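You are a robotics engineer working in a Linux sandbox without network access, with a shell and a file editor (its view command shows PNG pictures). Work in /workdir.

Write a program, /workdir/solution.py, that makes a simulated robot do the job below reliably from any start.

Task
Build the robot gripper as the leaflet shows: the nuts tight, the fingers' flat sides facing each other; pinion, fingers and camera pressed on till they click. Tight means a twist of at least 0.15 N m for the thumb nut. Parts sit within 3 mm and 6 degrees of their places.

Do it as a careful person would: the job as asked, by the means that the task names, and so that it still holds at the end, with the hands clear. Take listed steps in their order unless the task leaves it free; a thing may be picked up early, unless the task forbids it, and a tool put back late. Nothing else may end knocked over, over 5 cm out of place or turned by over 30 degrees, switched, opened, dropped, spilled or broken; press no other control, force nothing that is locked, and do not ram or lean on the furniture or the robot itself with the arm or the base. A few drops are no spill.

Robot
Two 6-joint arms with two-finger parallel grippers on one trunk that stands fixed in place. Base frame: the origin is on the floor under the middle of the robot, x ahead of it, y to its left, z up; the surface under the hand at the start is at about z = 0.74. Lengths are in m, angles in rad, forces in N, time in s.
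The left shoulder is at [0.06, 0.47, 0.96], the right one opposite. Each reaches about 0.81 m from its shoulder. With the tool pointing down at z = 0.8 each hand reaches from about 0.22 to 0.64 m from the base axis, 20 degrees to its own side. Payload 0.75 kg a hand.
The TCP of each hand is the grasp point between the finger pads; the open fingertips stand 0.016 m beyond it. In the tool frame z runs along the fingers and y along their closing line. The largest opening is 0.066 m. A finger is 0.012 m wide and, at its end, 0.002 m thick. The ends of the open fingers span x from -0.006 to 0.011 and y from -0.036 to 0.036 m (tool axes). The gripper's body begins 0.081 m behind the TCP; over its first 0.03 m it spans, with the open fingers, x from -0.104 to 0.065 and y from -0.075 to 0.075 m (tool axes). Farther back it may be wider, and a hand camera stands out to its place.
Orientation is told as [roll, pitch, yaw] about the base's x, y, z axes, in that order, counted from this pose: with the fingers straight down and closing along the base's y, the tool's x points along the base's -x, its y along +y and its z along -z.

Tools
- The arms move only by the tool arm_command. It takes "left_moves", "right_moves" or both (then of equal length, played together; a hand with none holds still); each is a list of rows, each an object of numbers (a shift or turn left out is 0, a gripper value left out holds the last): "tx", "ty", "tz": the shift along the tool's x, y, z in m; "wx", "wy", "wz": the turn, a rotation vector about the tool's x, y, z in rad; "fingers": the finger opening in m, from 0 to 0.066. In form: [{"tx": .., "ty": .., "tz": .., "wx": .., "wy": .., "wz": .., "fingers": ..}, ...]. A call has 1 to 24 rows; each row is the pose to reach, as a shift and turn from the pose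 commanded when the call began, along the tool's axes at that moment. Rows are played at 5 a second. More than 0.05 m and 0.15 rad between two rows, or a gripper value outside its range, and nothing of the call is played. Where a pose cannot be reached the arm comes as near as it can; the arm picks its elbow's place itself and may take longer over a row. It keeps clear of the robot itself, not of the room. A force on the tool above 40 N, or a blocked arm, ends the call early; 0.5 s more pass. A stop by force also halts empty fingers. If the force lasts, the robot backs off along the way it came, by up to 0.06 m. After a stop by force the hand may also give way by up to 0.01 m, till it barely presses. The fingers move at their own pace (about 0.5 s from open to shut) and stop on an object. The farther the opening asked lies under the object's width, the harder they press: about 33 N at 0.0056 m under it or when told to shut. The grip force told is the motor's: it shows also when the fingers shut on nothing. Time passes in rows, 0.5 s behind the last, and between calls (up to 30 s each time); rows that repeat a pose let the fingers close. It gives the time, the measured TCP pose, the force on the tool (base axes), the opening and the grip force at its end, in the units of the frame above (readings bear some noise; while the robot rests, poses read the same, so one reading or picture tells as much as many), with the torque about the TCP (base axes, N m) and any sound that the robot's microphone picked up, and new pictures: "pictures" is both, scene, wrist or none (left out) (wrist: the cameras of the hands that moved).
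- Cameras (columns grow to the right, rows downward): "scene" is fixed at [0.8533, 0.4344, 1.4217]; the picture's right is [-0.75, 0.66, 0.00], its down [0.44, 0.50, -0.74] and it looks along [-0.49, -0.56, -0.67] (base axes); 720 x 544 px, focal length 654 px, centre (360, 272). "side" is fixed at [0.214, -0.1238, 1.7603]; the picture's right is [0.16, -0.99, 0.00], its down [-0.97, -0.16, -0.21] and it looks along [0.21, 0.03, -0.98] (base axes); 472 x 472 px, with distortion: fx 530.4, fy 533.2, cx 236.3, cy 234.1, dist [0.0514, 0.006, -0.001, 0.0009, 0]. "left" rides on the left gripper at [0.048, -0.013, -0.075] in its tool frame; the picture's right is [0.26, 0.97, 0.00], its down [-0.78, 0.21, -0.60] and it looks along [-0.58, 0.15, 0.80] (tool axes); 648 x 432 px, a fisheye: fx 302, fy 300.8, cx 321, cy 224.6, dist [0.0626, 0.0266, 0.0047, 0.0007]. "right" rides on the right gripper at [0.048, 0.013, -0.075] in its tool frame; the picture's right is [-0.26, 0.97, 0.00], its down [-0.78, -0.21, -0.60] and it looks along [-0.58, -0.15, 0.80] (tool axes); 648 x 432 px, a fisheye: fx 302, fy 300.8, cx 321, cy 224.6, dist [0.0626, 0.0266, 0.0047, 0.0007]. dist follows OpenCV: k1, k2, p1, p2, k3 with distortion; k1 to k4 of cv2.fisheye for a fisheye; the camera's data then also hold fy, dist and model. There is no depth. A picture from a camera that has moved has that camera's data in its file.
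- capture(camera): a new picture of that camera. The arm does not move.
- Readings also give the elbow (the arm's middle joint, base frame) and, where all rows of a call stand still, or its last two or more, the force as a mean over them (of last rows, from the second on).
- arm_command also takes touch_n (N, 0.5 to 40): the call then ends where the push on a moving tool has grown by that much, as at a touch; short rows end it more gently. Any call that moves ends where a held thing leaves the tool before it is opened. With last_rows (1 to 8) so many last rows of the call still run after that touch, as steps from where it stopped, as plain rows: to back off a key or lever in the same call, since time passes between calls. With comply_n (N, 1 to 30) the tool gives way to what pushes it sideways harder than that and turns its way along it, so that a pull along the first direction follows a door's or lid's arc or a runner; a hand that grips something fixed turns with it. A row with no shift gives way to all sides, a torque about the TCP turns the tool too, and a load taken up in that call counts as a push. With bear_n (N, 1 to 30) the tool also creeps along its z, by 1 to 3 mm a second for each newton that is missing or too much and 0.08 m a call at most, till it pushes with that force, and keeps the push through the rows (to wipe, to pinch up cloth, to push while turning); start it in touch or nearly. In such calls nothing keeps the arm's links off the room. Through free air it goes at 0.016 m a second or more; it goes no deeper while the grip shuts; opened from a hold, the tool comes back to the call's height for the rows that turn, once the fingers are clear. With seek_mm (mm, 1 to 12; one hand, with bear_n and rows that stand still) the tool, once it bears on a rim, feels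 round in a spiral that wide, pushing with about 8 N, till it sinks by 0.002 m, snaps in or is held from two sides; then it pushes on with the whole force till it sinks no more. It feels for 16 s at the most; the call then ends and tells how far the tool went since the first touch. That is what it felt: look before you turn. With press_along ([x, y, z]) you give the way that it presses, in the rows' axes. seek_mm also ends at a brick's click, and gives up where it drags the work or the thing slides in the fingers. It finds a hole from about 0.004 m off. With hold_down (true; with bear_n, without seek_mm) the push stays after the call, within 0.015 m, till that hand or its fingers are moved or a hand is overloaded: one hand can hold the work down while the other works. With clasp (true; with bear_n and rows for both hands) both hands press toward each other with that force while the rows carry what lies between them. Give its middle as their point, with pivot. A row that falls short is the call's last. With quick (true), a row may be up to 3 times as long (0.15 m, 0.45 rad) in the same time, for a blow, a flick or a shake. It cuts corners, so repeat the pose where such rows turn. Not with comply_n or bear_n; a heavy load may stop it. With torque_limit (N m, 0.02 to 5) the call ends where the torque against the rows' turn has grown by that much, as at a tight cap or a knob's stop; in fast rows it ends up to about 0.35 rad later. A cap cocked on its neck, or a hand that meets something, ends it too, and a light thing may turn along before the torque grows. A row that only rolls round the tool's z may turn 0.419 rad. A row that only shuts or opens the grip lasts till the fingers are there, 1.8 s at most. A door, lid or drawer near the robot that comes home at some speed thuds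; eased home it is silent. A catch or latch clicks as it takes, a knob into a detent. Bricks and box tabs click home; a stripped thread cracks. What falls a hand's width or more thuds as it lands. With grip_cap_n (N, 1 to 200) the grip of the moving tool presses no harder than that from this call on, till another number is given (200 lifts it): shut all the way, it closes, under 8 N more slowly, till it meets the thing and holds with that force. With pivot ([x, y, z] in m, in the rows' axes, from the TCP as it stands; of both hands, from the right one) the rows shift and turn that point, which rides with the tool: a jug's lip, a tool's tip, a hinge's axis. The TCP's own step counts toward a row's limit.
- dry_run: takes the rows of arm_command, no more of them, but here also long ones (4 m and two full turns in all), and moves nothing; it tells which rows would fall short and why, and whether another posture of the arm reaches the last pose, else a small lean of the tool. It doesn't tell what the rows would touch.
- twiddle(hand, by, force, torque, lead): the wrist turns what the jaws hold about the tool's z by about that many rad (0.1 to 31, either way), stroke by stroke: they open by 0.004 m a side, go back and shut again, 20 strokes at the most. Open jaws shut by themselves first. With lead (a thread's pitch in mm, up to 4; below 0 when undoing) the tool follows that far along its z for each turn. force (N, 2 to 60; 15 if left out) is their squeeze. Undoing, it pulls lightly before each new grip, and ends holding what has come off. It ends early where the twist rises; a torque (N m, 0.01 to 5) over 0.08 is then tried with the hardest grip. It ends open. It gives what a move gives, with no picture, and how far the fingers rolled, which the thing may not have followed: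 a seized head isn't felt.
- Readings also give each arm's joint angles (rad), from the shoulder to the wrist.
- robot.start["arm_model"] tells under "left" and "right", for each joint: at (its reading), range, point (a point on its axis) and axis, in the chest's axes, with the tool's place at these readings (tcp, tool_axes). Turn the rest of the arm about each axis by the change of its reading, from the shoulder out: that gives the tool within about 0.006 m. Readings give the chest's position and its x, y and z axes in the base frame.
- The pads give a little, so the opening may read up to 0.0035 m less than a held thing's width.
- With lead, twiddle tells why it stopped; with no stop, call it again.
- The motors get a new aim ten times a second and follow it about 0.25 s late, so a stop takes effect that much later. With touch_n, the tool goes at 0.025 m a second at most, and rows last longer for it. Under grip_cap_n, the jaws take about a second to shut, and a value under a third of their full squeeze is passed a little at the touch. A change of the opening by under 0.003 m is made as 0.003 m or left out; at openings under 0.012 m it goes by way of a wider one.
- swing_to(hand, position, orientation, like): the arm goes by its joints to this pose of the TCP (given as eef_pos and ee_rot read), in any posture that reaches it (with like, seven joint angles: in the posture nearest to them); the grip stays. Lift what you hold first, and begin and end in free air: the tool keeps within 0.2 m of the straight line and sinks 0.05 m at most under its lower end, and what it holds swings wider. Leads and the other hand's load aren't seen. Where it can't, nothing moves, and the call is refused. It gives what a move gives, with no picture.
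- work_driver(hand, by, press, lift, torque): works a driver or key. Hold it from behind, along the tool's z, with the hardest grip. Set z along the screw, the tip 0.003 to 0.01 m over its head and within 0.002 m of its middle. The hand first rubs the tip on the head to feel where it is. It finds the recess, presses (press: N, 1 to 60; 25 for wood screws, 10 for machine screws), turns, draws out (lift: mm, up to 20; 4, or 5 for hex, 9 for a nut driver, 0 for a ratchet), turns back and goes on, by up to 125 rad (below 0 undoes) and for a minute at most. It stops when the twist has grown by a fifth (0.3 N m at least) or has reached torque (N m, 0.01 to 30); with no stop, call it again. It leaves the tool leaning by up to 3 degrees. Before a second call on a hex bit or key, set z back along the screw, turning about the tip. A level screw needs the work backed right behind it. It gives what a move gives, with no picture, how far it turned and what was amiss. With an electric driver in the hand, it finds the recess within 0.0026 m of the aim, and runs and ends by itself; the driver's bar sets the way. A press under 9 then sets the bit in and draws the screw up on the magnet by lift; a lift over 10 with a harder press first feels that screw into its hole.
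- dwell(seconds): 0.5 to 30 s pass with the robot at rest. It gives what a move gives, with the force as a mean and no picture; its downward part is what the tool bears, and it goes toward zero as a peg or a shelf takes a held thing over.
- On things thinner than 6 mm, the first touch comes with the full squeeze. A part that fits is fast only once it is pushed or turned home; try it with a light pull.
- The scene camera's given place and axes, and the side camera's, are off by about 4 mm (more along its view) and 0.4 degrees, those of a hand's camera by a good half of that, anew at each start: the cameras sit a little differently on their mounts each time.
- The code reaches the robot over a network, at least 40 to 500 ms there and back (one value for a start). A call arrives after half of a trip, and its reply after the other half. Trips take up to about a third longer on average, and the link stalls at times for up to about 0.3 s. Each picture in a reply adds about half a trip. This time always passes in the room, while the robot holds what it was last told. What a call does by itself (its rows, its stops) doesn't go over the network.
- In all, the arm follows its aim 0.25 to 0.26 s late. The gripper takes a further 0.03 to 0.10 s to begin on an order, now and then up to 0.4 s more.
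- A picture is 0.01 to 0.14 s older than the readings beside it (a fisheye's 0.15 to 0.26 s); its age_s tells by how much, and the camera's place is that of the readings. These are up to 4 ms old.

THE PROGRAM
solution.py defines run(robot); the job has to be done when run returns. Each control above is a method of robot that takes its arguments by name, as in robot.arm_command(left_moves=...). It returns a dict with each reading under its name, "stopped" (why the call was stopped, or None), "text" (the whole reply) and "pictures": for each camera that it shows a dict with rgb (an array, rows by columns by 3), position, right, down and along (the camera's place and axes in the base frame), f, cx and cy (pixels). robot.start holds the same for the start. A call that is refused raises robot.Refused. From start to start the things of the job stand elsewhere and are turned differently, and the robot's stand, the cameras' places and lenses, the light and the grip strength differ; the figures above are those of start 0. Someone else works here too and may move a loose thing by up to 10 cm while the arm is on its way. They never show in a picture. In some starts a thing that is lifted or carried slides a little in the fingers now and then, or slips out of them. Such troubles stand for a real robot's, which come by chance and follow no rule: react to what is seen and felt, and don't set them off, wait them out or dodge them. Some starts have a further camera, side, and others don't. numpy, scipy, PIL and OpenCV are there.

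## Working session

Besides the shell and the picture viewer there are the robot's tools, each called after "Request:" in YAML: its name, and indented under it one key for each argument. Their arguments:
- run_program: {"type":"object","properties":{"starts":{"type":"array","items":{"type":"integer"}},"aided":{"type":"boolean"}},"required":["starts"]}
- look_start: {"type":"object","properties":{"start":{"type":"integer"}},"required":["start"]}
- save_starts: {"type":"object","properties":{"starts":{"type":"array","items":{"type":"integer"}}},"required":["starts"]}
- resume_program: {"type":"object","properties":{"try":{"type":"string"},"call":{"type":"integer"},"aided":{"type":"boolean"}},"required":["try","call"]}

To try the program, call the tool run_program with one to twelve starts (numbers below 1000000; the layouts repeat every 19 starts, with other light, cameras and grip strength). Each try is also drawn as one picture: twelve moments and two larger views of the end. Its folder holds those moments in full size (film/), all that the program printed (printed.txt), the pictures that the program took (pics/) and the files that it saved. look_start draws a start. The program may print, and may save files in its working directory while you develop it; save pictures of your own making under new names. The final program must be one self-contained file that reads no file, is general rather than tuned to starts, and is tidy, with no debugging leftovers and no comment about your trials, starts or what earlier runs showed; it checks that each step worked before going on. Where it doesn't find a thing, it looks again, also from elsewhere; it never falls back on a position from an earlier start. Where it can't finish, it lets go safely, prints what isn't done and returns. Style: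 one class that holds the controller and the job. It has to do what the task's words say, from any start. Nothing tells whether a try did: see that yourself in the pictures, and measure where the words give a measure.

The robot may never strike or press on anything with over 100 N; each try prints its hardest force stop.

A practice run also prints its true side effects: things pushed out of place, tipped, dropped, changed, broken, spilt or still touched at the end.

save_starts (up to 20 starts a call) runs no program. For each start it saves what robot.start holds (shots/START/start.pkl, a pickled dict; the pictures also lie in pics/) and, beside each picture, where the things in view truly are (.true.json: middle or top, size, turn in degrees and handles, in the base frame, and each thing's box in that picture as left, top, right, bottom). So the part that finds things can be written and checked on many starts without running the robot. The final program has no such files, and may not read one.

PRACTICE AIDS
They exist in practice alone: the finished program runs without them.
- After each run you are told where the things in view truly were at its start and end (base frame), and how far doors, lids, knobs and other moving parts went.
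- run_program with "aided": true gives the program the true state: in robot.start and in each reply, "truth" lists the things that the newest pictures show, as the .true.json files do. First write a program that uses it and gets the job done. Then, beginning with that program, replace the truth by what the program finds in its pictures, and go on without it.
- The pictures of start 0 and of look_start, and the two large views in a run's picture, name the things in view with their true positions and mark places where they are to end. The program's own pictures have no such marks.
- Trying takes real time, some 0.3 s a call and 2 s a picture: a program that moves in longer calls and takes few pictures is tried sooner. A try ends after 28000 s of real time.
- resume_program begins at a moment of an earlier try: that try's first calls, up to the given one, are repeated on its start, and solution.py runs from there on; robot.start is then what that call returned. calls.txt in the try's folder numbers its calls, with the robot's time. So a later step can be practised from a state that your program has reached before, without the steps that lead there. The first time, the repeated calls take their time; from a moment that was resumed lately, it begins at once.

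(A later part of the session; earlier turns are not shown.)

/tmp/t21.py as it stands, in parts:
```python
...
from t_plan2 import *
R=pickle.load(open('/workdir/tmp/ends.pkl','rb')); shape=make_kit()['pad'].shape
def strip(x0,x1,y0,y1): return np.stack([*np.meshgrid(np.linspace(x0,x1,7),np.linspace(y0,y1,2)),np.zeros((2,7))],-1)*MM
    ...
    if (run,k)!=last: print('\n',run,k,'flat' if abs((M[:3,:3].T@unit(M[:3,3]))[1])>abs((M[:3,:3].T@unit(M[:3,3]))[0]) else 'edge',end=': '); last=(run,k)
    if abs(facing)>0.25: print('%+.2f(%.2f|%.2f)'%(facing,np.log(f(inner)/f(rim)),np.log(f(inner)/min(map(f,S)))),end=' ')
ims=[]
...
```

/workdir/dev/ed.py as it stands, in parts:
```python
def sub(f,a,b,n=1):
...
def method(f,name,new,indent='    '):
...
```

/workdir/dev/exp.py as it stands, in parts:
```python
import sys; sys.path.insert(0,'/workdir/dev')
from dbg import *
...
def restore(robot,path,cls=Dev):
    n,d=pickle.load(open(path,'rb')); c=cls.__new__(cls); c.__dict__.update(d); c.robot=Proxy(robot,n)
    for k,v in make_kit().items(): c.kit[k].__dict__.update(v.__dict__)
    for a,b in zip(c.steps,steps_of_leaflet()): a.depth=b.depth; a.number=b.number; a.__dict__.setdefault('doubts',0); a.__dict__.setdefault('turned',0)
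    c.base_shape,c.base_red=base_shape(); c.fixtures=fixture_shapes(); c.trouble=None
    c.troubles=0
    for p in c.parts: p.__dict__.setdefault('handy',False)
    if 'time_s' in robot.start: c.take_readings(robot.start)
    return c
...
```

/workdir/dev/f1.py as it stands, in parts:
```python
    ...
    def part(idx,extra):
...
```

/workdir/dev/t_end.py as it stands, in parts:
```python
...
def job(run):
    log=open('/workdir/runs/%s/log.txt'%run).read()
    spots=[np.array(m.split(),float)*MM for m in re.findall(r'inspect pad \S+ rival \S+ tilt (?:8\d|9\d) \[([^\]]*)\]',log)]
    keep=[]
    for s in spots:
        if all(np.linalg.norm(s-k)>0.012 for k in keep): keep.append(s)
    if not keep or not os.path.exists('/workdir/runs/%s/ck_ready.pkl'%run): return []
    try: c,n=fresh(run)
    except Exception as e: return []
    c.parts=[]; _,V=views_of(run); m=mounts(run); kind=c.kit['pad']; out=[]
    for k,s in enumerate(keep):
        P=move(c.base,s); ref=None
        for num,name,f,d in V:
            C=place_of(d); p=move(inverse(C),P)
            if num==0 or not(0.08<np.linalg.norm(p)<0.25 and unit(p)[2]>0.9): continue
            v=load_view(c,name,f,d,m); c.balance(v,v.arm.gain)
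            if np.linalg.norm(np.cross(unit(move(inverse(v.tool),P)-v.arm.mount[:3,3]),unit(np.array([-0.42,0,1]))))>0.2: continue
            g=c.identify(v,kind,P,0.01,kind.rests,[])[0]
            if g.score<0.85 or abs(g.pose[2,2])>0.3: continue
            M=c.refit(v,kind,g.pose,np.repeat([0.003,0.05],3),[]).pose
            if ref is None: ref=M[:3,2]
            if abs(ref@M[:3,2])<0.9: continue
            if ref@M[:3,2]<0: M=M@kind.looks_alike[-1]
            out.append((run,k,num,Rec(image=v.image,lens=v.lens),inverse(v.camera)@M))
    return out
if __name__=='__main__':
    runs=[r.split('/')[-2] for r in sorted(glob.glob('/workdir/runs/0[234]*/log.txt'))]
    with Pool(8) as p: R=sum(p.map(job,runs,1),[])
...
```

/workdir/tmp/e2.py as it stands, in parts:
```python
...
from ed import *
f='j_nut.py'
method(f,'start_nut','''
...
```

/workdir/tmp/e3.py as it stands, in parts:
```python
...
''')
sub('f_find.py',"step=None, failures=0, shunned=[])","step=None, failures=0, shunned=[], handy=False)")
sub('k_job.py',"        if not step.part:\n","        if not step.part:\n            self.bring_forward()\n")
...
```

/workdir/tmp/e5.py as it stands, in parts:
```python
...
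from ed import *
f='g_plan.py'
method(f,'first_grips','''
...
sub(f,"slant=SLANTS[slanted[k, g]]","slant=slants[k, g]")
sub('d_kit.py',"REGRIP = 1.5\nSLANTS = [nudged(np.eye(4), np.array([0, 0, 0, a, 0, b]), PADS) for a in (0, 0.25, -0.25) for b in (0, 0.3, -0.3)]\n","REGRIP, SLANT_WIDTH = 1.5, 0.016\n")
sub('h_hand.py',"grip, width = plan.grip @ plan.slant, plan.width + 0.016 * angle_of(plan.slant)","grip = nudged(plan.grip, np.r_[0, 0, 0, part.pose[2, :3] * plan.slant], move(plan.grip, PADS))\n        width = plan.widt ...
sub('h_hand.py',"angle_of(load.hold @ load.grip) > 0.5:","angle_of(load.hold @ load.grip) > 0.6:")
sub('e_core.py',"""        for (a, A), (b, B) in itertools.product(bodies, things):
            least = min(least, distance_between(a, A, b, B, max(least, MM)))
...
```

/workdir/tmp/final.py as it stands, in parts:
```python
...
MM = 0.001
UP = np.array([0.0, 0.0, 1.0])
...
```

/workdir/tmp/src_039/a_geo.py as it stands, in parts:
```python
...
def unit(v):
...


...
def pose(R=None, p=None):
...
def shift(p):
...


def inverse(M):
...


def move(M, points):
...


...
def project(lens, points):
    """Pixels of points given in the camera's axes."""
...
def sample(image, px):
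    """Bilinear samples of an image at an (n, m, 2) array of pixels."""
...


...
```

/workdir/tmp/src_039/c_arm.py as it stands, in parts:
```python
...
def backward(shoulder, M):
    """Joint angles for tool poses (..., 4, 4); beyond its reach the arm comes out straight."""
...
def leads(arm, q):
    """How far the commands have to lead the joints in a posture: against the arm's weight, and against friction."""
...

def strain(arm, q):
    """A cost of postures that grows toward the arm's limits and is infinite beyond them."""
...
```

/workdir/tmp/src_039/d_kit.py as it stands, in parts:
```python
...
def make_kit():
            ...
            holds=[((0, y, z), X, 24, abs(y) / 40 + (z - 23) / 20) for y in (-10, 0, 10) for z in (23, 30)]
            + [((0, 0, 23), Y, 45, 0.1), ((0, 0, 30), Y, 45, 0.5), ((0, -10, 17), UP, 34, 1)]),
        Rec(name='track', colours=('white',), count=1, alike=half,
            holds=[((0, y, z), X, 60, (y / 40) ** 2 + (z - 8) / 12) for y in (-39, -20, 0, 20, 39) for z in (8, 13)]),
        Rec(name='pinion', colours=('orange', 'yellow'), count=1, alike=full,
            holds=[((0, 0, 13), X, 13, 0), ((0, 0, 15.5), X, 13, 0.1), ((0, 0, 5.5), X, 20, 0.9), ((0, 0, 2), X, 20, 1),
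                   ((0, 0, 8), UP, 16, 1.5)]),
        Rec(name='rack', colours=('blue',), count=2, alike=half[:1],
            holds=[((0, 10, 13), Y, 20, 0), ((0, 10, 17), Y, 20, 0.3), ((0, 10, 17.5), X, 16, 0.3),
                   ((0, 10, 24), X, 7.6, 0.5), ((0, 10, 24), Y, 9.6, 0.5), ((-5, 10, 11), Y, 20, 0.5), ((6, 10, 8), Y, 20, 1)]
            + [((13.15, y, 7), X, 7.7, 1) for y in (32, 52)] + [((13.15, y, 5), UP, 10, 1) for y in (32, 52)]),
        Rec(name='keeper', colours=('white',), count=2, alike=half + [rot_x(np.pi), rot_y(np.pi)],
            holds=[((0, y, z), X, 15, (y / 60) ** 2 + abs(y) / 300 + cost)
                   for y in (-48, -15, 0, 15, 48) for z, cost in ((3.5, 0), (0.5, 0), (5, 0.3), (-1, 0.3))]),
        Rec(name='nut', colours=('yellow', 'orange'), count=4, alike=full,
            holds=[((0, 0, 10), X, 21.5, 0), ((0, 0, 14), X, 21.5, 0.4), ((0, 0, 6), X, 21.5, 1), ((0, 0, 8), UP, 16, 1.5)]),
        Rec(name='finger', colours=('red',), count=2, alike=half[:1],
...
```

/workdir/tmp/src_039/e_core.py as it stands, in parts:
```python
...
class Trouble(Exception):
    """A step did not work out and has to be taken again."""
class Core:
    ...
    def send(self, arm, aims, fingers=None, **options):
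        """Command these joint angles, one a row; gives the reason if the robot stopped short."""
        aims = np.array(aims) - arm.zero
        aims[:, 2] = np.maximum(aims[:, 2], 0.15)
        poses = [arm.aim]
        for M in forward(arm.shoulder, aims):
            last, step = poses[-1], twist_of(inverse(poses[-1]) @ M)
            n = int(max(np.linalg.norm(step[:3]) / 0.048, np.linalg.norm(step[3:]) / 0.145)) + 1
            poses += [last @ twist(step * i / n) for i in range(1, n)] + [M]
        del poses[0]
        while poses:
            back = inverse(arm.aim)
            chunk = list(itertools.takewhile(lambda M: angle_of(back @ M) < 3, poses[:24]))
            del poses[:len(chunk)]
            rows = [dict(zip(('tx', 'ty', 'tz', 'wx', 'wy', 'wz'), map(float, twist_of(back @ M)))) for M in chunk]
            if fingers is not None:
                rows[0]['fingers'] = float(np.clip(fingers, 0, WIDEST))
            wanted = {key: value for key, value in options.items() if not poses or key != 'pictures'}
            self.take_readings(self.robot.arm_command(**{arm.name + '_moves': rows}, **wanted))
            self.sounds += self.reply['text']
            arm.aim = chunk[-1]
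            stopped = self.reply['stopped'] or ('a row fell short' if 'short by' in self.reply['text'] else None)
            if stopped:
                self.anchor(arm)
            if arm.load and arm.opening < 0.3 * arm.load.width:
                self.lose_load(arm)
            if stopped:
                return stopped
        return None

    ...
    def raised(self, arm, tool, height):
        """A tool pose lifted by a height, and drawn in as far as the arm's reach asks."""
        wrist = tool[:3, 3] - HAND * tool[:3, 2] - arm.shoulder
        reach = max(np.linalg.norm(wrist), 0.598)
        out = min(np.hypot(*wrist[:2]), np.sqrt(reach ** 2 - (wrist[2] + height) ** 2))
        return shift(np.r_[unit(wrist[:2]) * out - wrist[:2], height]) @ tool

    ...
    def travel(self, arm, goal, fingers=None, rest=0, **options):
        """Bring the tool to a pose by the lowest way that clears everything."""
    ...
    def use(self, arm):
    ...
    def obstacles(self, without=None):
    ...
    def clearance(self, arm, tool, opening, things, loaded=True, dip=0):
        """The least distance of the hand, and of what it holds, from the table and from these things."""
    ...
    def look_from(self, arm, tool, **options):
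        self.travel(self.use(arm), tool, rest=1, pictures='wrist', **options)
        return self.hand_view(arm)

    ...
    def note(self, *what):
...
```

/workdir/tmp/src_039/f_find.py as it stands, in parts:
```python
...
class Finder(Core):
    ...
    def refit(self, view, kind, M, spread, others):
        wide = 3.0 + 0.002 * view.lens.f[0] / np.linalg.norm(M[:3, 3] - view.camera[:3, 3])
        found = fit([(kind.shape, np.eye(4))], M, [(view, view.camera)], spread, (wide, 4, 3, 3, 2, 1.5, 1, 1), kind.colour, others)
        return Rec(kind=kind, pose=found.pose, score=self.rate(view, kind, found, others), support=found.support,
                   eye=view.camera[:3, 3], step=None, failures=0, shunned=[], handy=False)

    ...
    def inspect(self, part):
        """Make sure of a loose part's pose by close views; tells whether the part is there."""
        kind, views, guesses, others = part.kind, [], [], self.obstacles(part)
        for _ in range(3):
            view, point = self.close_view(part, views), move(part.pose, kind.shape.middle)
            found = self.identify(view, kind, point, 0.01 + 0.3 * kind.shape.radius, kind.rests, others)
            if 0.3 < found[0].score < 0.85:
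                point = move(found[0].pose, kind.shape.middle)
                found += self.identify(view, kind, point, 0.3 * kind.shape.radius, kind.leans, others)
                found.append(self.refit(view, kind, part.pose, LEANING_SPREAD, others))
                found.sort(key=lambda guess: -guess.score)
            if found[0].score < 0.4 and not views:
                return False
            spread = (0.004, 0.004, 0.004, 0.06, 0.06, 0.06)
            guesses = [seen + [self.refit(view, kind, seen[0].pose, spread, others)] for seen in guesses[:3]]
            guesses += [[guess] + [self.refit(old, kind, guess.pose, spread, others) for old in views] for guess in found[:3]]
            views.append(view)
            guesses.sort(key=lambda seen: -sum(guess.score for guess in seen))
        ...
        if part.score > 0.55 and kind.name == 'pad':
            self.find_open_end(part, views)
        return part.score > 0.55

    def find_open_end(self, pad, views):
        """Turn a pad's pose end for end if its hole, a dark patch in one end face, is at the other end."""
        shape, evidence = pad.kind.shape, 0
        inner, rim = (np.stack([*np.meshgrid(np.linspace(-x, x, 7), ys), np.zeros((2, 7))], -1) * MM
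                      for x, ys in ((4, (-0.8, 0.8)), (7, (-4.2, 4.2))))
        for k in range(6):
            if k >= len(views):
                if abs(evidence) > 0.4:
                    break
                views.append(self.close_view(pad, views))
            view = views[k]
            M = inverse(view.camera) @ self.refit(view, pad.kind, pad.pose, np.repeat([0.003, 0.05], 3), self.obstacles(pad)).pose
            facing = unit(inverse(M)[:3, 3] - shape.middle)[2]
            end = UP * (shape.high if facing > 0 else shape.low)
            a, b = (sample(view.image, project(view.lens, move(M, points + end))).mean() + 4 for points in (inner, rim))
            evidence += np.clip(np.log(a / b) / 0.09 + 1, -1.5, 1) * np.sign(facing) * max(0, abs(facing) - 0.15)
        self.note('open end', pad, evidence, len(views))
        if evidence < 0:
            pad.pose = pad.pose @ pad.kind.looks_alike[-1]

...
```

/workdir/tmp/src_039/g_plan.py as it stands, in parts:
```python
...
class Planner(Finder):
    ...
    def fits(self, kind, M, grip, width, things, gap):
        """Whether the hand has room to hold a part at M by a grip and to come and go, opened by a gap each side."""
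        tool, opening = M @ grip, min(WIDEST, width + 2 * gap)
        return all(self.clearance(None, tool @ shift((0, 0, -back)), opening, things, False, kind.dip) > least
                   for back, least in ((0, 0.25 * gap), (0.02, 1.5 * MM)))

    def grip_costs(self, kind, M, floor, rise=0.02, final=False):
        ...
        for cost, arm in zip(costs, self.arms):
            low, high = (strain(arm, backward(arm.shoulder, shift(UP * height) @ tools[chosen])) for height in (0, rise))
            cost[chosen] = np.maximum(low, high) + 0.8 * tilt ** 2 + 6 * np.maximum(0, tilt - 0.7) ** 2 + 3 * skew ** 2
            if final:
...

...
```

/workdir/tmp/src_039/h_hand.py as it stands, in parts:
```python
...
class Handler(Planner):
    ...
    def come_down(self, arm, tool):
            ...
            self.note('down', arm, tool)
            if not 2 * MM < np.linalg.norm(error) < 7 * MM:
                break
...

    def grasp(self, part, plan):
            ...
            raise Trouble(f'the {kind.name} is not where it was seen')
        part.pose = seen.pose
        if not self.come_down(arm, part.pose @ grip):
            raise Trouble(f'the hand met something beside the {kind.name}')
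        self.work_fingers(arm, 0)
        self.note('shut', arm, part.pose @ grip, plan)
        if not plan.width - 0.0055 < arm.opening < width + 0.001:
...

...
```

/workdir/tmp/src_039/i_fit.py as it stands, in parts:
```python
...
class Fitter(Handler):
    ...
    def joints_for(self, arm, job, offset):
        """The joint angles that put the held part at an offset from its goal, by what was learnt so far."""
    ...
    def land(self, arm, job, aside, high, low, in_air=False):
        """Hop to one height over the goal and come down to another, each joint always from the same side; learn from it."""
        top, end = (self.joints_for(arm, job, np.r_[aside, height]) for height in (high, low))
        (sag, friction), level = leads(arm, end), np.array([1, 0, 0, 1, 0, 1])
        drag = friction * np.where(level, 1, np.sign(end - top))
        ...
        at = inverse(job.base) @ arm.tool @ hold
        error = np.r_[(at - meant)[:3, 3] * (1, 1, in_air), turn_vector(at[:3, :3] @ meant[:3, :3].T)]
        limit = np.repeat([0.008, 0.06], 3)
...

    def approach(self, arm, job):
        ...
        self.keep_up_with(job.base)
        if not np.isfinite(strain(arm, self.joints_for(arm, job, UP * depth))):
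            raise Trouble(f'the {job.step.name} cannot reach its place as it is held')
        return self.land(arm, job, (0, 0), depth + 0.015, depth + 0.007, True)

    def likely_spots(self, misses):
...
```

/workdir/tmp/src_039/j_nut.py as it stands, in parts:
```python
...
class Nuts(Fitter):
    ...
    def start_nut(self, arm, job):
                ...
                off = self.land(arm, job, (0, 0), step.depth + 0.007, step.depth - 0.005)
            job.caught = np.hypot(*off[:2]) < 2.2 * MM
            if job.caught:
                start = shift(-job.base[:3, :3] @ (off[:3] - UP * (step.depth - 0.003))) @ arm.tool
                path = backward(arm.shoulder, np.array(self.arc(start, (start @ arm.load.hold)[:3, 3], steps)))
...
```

```bash
cd /workdir; rm -rf tmp/src_040; cp -r src tmp/src_040; cat > /tmp/e1.py <<'E'
import sys; sys.path.insert(0,'/workdir/dev')
from ed import *
sub('e_core.py',"""        aims[:, 2] = np.maximum(aims[:, 2], 0.15)
""","""        too_straight = np.maximum(0, np.maximum(0.26 - aims[:, 2], 2 * (aims[:, 1] + 0.16)))
        aims += too_straight[:, None] * (0, -0.5, 1, 0, -0.5, 0)
""")
sub('e_core.py','"""Command these joint angles, one a row; gives the reason if the robot stopped short."""','"""Command these joint angles, one a row, drawn in where the arm would get too straight; gives the reason for a stop."""')
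sub('e_core.py',"reach = max(np.linalg.norm(wrist), 0.598)","reach = np.clip(np.linalg.norm(wrist), 0.597, 0.5992)")
sub('e_core.py',"""        self.travel(self.use(arm), tool, rest=1, pictures='wrist', **options)
""","""        \"\"\"A picture from a tool pose; a nearly straight arm is given longer to come to rest.\"\"\"
        self.travel(self.use(arm), tool, rest=1 if backward(arm.shoulder, tool)[2] > 0.55 else 5, pictures='wrist', **options)
""")
sub('g_plan.py',"""        return all(self.clearance(None, tool @ shift((0, 0, -back)), opening, things, False, kind.dip) > least
                   for back, least in ((0, 0.25 * gap), (0.02, 1.5 * MM)))
""","""        return all(self.clearance(None, tool @ shift((0, 0, -back)), opened, near, False, kind.dip) > least
                   for back, opened, near, least in ((0, opening, things, 0.25 * gap), (0.02, opening, things, 1.5 * MM),
                                                     (0, min(width, opening), [], 0.25 * gap)))
""")
sub('g_plan.py','"""Whether the hand has room to hold a part at M by a grip and to come and go, opened by a gap each side."""','"""Whether the hand has room to come to a grip on a part at M, opened by a gap each side, and to close."""')
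sub('g_plan.py',"""            low, high = (strain(arm, backward(arm.shoulder, shift(UP * height) @ tools[chosen])) for height in (0, rise))
            cost[chosen] = np.maximum(low, high) + 0.8""","""            low, *away = (strain(arm, backward(arm.shoulder, poses)) for poses in (
                tools[chosen], shift(UP * rise) @ tools[chosen], tools[chosen] @ shift((0, 0, -0.025))))
            cost[chosen] = np.max([low, *away], axis=0) + 0.8""")
# the pad's open end
method('f_find.py','find_open_end','''
    def find_open_end(self, pad, views):
        """Turn a pad's pose end for end if its hole, a dark patch in one end face, is at the other end; tells whether it was."""
        shape, evidence = pad.kind.shape, pad.sure
        strips = [np.stack([*np.meshgrid(np.linspace(*xs, 7), ys), np.zeros((2, 7))], -1) * MM
                  for xs, ys in (((-4, 4), (-0.8, 0.8)), ((-6, 6), (3.9, 4.3)), ((-6, 6), (-4.3, -3.9)),
                                 ((6.6, 7.4), (-1.5, 1.5)), ((-7.4, -6.6), (-1.5, 1.5)))]
        for view in views:
            M = inverse(view.camera) @ self.refit(view, pad.kind, pad.pose, np.repeat([0.003, 0.05], 3), self.obstacles(pad)).pose
            facing = unit(inverse(M)[:3, 3] - shape.middle)[2]
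            end = UP * (shape.high if facing > 0 else shape.low)
            middle, *rim = (sample(view.image, project(view.lens, move(M, strip + end))).mean() + 4 for strip in strips)
            evidence += np.clip(np.log(middle / min(rim)) / 0.12 + 1, -1.5, 1) * facing ** 3
        self.note('open end', pad, evidence, len(views))
        pad.sure = min(abs(evidence), 1)
        if evidence < 0:
            pad.pose = pad.pose @ pad.kind.looks_alike[-1]
        return evidence < 0
''')
sub('f_find.py',"kind, views, guesses, others = part.kind, [], [], self.obstacles(part)","kind, views, guesses, others, before = part.kind, [], [], self.obstacles(part), part.pose")
sub('f_find.py',"""            self.find_open_end(part, views)
""","""            part.sure *= (before[:3, 2] @ part.pose[:3, 2]) ** 3
            self.find_open_end(part, views)
""")
sub('f_find.py',"shunned=[], handy=False)","shunned=[], handy=False, sure=0)")
sub('h_hand.py',"""        part.pose = seen.pose
        if not self.come_down""","""        part.pose = seen.pose
        if kind.name == 'pad' and self.find_open_end(part, [view]):
            part.shunned, part.failures = [], part.failures - 1
            raise Trouble('the pad lies the other way round')
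        if not self.come_down""")
sub('h_hand.py',"if not 2 * MM < np.linalg.norm(error) < 7 * MM:","if not 2 * MM < np.linalg.norm(error) < 10 * MM or error[2] < -6 * MM:")
# landings
sub('i_fit.py',"""        (sag, friction), level = leads(arm, end), np.array""","""        if top[2] < 0.2 or not np.isfinite(strain(arm, end)) and not job.landings:
            raise Trouble(f'the {job.step.name} cannot reach its place as it is held')
        (sag, friction), level = leads(arm, end), np.array""")
sub('i_fit.py',"""        if not np.isfinite(strain(arm, self.joints_for(arm, job, UP * depth))):
            raise Trouble(f'the {job.step.name} cannot reach its place as it is held')
""","")
sub('i_fit.py',"error = np.r_[(at - meant)[:3, 3] * (1, 1, in_air), turn_vector","error = np.r_[(at - meant)[:2, 3], np.clip((at - meant)[2, 3], -0.005, 0.005) * in_air,\n                      turn_vector")
sub('i_fit.py',"""        return self.land(arm, job, (0, 0), depth + 0.015, depth + 0.007, True)
""","""        for _ in range(3):
            off = self.land(arm, job, (0, 0), depth + 0.015, depth + 0.007, True)
            if abs(off[2] - depth - 0.007) < 0.005 or job.step.name == 'nut':
                break
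        return off
""")
sub('j_nut.py',"""                job.caught = np.hypot(*off[:2]) < 2.2 * MM
                if job.caught:
                    step.turned""","""                job.caught = np.hypot(*off[:2]) < (2.2 if off[2] < step.depth - 0.5 * MM else 1.5) * MM
                if job.caught:
                    step.turned""")
sub('d_kit.py',"((0, 10, 17.5), X, 16, 0.3)","((0, 10, 18.5), X, 16, 0.35)")
E
python /tmp/e1.py; sed -i "s/for p in c.parts: p.__dict__.setdefault('handy',False)/for p in c.parts: p.__dict__.setdefault('handy',False); p.__dict__.setdefault('sure',0)/" dev/exp.py; python dev/build.py; diff -r tmp/src_040 src | grep -v pycache | head -150
```

```text
unused attr None
2316 lines; longest 137 over 130: [898, 1275, 1295, 1353, 1527, 1698]
diff -r tmp/src_040/d_kit.py src/d_kit.py
90c90
<             holds=[((0, 10, 13), Y, 20, 0), ((0, 10, 17), Y, 20, 0.3), ((0, 10, 17.5), X, 16, 0.3),
---
>             holds=[((0, 10, 13), Y, 20, 0), ((0, 10, 17), Y, 20, 0.3), ((0, 10, 18.5), X, 16, 0.35),
diff -r tmp/src_040/e_core.py src/e_core.py
60c60
<         """Command these joint angles, one a row; gives the reason if the robot stopped short."""
---
>         """Command these joint angles, one a row, drawn in where the arm would get too straight; gives the reason for a stop."""
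62c62,63
<         aims[:, 2] = np.maximum(aims[:, 2], 0.15)
---
>         too_straight = np.maximum(0, np.maximum(0.26 - aims[:, 2], 2 * (aims[:, 1] + 0.16)))
>         aims += too_straight[:, None] * (0, -0.5, 1, 0, -0.5, 0)
134c135
<         reach = max(np.linalg.norm(wrist), 0.598)
---
>         reach = np.clip(np.linalg.norm(wrist), 0.597, 0.5992)
264c265,266
<         self.travel(self.use(arm), tool, rest=1, pictures='wrist', **options)
---
>         """A picture from a tool pose; a nearly straight arm is given longer to come to rest."""
>         self.travel(self.use(arm), tool, rest=1 if backward(arm.shoulder, tool)[2] > 0.55 else 5, pictures='wrist', **options)
diff -r tmp/src_040/f_find.py src/f_find.py
99c99
<                    eye=view.camera[:3, 3], step=None, failures=0, shunned=[], handy=False)
---
>                    eye=view.camera[:3, 3], step=None, failures=0, shunned=[], handy=False, sure=0)
198c198
<         kind, views, guesses, others = part.kind, [], [], self.obstacles(part)
---
>         kind, views, guesses, others, before = part.kind, [], [], self.obstacles(part), part.pose
221a222
>             part.sure *= (before[:3, 2] @ part.pose[:3, 2]) ** 3
226,235c227,232
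<         """Turn a pad's pose end for end if its hole, a dark patch in one end face, is at the other end."""
<         shape, evidence = pad.kind.shape, 0
<         inner, rim = (np.stack([*np.meshgrid(np.linspace(-x, x, 7), ys), np.zeros((2, 7))], -1) * MM
<                       for x, ys in ((4, (-0.8, 0.8)), (7, (-4.2, 4.2))))
<         for k in range(6):
<             if k >= len(views):
<                 if abs(evidence) > 0.4:
<                     break
<                 views.append(self.close_view(pad, views))
<             view = views[k]
---
>         """Turn a pad's pose end for end if its hole, a dark patch in one end face, is at the other end; tells whether it was."""
>         shape, evidence = pad.kind.shape, pad.sure
>         strips = [np.stack([*np.meshgrid(np.linspace(*xs, 7), ys), np.zeros((2, 7))], -1) * MM
>                   for xs, ys in (((-4, 4), (-0.8, 0.8)), ((-6, 6), (3.9, 4.3)), ((-6, 6), (-4.3, -3.9)),
>                                  ((6.6, 7.4), (-1.5, 1.5)), ((-7.4, -6.6), (-1.5, 1.5)))]
>         for view in views:
239,240c236,237
<             a, b = (sample(view.image, project(view.lens, move(M, points + end))).mean() + 4 for points in (inner, rim))
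<             evidence += np.clip(np.log(a / b) / 0.09 + 1, -1.5, 1) * np.sign(facing) * max(0, abs(facing) - 0.15)
---
>             middle, *rim = (sample(view.image, project(view.lens, move(M, strip + end))).mean() + 4 for strip in strips)
>             evidence += np.clip(np.log(middle / min(rim)) / 0.12 + 1, -1.5, 1) * facing ** 3
241a239
>         pad.sure = min(abs(evidence), 1)
243a242
>         return evidence < 0
diff -r tmp/src_040/g_plan.py src/g_plan.py
9c9
<         """Whether the hand has room to hold a part at M by a grip and to come and go, opened by a gap each side."""
---
>         """Whether the hand has room to come to a grip on a part at M, opened by a gap each side, and to close."""
11,12c11,13
<         return all(self.clearance(None, tool @ shift((0, 0, -back)), opening, things, False, kind.dip) > least
<                    for back, least in ((0, 0.25 * gap), (0.02, 1.5 * MM)))
---
>         return all(self.clearance(None, tool @ shift((0, 0, -back)), opened, near, False, kind.dip) > least
>                    for back, opened, near, least in ((0, opening, things, 0.25 * gap), (0.02, opening, things, 1.5 * MM),
>                                                      (0, min(width, opening), [], 0.25 * gap)))
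25,26c26,28
<             low, high = (strain(arm, backward(arm.shoulder, shift(UP * height) @ tools[chosen])) for height in (0, rise))
<             cost[chosen] = np.maximum(low, high) + 0.8 * tilt ** 2 + 6 * np.maximum(0, tilt - 0.7) ** 2 + 3 * skew ** 2
---
>             low, *away = (strain(arm, backward(arm.shoulder, poses)) for poses in (
>                 tools[chosen], shift(UP * rise) @ tools[chosen], tools[chosen] @ shift((0, 0, -0.025))))
>             cost[chosen] = np.max([low, *away], axis=0) + 0.8 * tilt ** 2 + 6 * np.maximum(0, tilt - 0.7) ** 2 + 3 * skew ** 2
diff -r tmp/src_040/h_hand.py src/h_hand.py
19c19
<             if not 2 * MM < np.linalg.norm(error) < 7 * MM:
---
>             if not 2 * MM < np.linalg.norm(error) < 10 * MM or error[2] < -6 * MM:
37a38,40
>         if kind.name == 'pad' and self.find_open_end(part, [view]):
>             part.shunned, part.failures = [], part.failures - 1
>             raise Trouble('the pad lies the other way round')
diff -r tmp/src_040/i_fit.py src/i_fit.py
129a130,131
>         if top[2] < 0.2 or not np.isfinite(strain(arm, end)) and not job.landings:
>             raise Trouble(f'the {job.step.name} cannot reach its place as it is held')
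140c142,143
<         error = np.r_[(at - meant)[:3, 3] * (1, 1, in_air), turn_vector(at[:3, :3] @ meant[:3, :3].T)]
---
>         error = np.r_[(at - meant)[:2, 3], np.clip((at - meant)[2, 3], -0.005, 0.005) * in_air,
>                       turn_vector(at[:3, :3] @ meant[:3, :3].T)]
153,155c156,160
<         if not np.isfinite(strain(arm, self.joints_for(arm, job, UP * depth))):
<             raise Trouble(f'the {job.step.name} cannot reach its place as it is held')
<         return self.land(arm, job, (0, 0), depth + 0.015, depth + 0.007, True)
---
>         for _ in range(3):
>             off = self.land(arm, job, (0, 0), depth + 0.015, depth + 0.007, True)
>             if abs(off[2] - depth - 0.007) < 0.005 or job.step.name == 'nut':
>                 break
>         return off
diff -r tmp/src_040/j_nut.py src/j_nut.py
43c43
<                 job.caught = np.hypot(*off[:2]) < 2.2 * MM
---
>                 job.caught = np.hypot(*off[:2]) < (2.2 if off[2] < step.depth - 0.5 * MM else 1.5) * MM
```

```bash
cd /workdir; python - <<'E'
import sys; sys.path.insert(0,'/workdir/dev')
from ed import *
sub('f_find.py',"pad.sure = min(abs(evidence), 1)","pad.sure = min(abs(evidence), 0.7)")
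s=open('/workdir/dev/t_end.py').read().replace(r"(?:8\d|9\d)",r"(?:0|1|180|179)").replace("abs(g.pose[2,2])>0.3","abs(g.pose[2,2])<0.9").replace("g.score<0.85","g.score<0.75").replace(">0.2: continue",">0.35: continue").replace("0[234]*/log","0[34][057]*/log").replace('ends.pkl','ends2.pkl').replace("if ref is None: ref=M[:3,2]","ref=UP")
open('/workdir/dev/t_end2.py','w').write(s)
E
time python dev/t_end2.py | tail -1; sed 's/ends.pkl/ends2.pkl/' /tmp/t21.py | sed '/^ims=\[\]$/,$d' | sed "s/'%+.2f(%.2f|%.2f)'%(facing,np.log(f(inner)\/f(rim)),/'%.2f(%.2f)'%(facing,/" > /tmp/t24.py; python /tmp/t24.py | sed 's/flat//; s/edge//' | cut -c1-170
```

```text
211 72

 035_start1 0 : 0.85(0.07) 0.92(0.05) 0.97(0.07) 
 035_start1 1 : 0.77(0.02) 0.92(0.01) 0.98(0.06) 
 035_start1 2 : 0.74(0.05) 0.91(0.05) 0.99(0.02) 
 035_start1 3 : 0.92(0.08) 0.98(0.04) 
 035_start10 0 : 0.93(0.03) 0.65(0.04) 
 035_start10 1 : 0.55(0.08) 0.63(0.06) 0.85(0.09) 1.00(0.05) 
 035_start17 0 : 0.92(0.03) 0.99(0.04) 
 035_start2 0 : 0.91(0.04) 0.92(0.05) 0.97(0.01) 
 035_start2 1 : 0.95(0.02) 0.92(0.06) 0.97(0.03) 
 035_start3 0 : 0.90(0.02) 0.98(0.06) 
 035_start3 1 : 0.76(0.03) 0.91(0.04) 0.83(0.04) 
 035_start4 0 : 0.85(0.06) 0.99(0.03) 
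 035_start4 1 : 0.92(0.07) 0.98(0.05) 
 035_start4 2 : 0.63(0.04) 0.92(0.04) 0.93(0.01) 
 035_start4 3 : 0.93(0.05) 0.94(0.05) 
 035_start8 0 : 0.84(0.00) 0.92(0.07) 0.92(0.08) 0.81(0.05) 0.92(0.02) 0.94(0.04) 
 035_start8 1 : 0.93(-1.50) 0.67(-2.04) 0.91(0.06) 0.92(-1.37) 0.68(-1.67) 0.92(0.03) 0.94(0.04) 
 037_start24 0 : 0.74(0.03) 0.92(0.05) 0.93(0.05) 
 037_start24 1 : 0.92(0.05) 0.93(0.04) 
 037_start25 0 : 0.80(0.03) 0.72(0.04) 0.72(-0.01) 0.92(0.03) 0.90(0.10) 
 037_start25 1 : 0.92(0.04) 0.97(0.05) 
 037_start26 0 : 0.93(0.05) 0.89(0.03) 
 037_start26 1 : 0.92(0.05) 0.97(-0.00) 
 037_start28 0 : 0.90(0.03) 0.98(0.06) 
 037_start28 1 : 0.91(0.07) 0.97(0.06) 
 037_start28 2 : 0.60(0.04) 0.62(0.05) 0.93(0.10) 
 037_start28 3 : 0.78(0.05) 0.92(0.04) 0.95(0.03) 
 037_start30 0 : 0.91(0.10) 0.97(0.07) 
 037_start30 1 : 0.79(0.05) 0.75(0.03) 0.93(0.05) 1.00(0.03) 
 037_start30 2 : 0.91(0.04) 0.94(0.02) 
 037_start31 0 : 0.89(0.02) 0.88(-0.01) 0.83(0.04) 0.95(0.03) 0.99(0.10) 
 037_start31 1 : 0.90(0.04) 0.97(0.02) 
 037_start32 0 : 0.92(0.03) 0.94(0.13) 
 037_start32 1 : 0.76(0.03) 0.92(0.05) 0.98(0.05) 
 037_start33 0 : 0.96(0.02) 0.98(0.01) 0.89(0.20) 0.94(0.02) 0.92(0.01) 0.99(0.04) 
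 037_start33 1 : 0.92(0.02) 0.98(0.04) 
 037_start34 0 : 0.88(0.01) 0.92(0.07) 0.99(0.03) 
 037_start34 1 : 0.91(0.01) 0.98(0.05) 
 037_start35 0 : 0.92(0.06) 0.94(0.07) 
 037_start35 1 : 0.95(0.06) 0.89(0.01) 
 037_start35 2 : 0.76(0.06) 0.92(0.01) 0.93(0.04) 
 037_start35 3 : 0.93(0.03) 0.93(0.02) 
 037_start36 0 : 0.92(0.01) 0.99(0.06) 
 037_start36 1 : 0.91(0.03) 0.98(0.02) 
 037_start37 0 : 0.97(0.03) 0.87(0.02) 0.83(0.04) 0.91(0.00) 0.99(0.06) 
 037_start37 1 : 0.97(0.08) 0.78(0.03) 0.92(0.03) 0.98(0.03) 
 040_start50 0 : 0.85(0.02) 0.89(0.05) 0.93(0.00) 0.90(0.05) 0.95(0.04) 0.99(0.10) 
 040_start50 1 : 0.91(0.03) 0.97(0.03) 0.92(0.06) 0.97(0.02) 
 040_start51 0 : 0.92(0.00) 0.94(0.13) 
 040_start51 1 : 0.77(0.05) 0.92(0.02) 0.97(0.04) 
 040_start58 0 : 0.85(0.03) 0.93(0.03) 0.97(0.07) 
 040_start58 1 : 0.77(0.07) 0.93(0.08) 0.99(0.10) 
 040_start58 2 : 0.92(0.03) 0.97(0.01) 
 040_start59 0 : 0.92(-1.36) 0.66(-1.38) 0.91(0.06) 0.94(0.07) 
 040_start59 1 : 0.93(0.05) 0.97(0.05) 
 040_start60 0 : 0.75(0.01) 0.91(0.08) 0.97(0.07) 
 040_start60 1 : 0.91(0.05) 0.99(0.07) 
 040_start60 2 : 0.94(0.02) 0.99(-0.05) 
 040_start62 0 : 0.75(0.05) 0.92(0.01) 0.94(0.04) 
 040_start62 1 : 0.92(0.02) 0.94(0.06) 
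 040_start64 0 : 0.93(0.03) 0.88(0.00) 
 040_start64 1 : 0.79(0.22) 0.92(0.08) 0.97(0.01) 
 040_start65 0 : 0.93(0.06) 0.93(0.04) 0.81(0.05) 0.91(0.02) 0.94(0.02) 
 040_start67 0 : 0.76(0.10) 0.93(0.15) 0.64(0.02) 
 040_start67 1 : 0.91(0.08) 0.60(-0.00) 0.84(0.10) 0.99(0.08) 
 040_start68 0 : 0.84(0.01) 0.79(0.03) 0.91(0.09) 0.97(0.08) 
 040_start68 1 : 0.94(0.08) 1.00(0.05) 
 040_start74 0 : 0.92(0.06) 0.99(0.06) 
 040_start74 1 : 0.92(-1.86) 1.00(-1.33) 
 040_start74 2 : 0.92(-1.35) 1.00(-1.40) 0.93(-1.45) 0.97(-1.81) 
 040_start74 3 : 0.83(0.08) 0.99(0.02) 
 040_start93 0 : 1.00(0.05) 0.74(-0.01) 0.92(0.04) 0.98(0.02) 
real	2m27.790s
user	4m17.345s
sys	0m10.625s
```

```bash
cd /workdir; ls; ls runs | tail -20; wc -l src/*; cat solution.py | head -50
```

```text
dev
pics
runs
shots
solution.py
src
start0
tmp
038_start43
038_start44
038_start45
038_start46
038_start48
038_start49
038_start55
040_start50
040_start51
040_start58
040_start59
040_start60
040_start62
040_start64
040_start65
040_start67
040_start68
040_start74
040_start93
041_start65
      0 src/__pycache__
    238 src/a_geo.py
    238 src/b_vision.py
    122 src/c_arm.py
    274 src/d_kit.py
    393 src/e_core.py
    259 src/f_find.py
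    132 src/g_plan.py
    179 src/h_hand.py
    316 src/i_fit.py
    137 src/j_nut.py
     79 src/k_job.py
   2367 total
import sys; sys.path.insert(0,'/workdir/dev')
from exp import *
def run(robot):
    c=Dev(Proxy(robot)); guarded(c,c.run)wc: src/__pycache__: Is a directory
```

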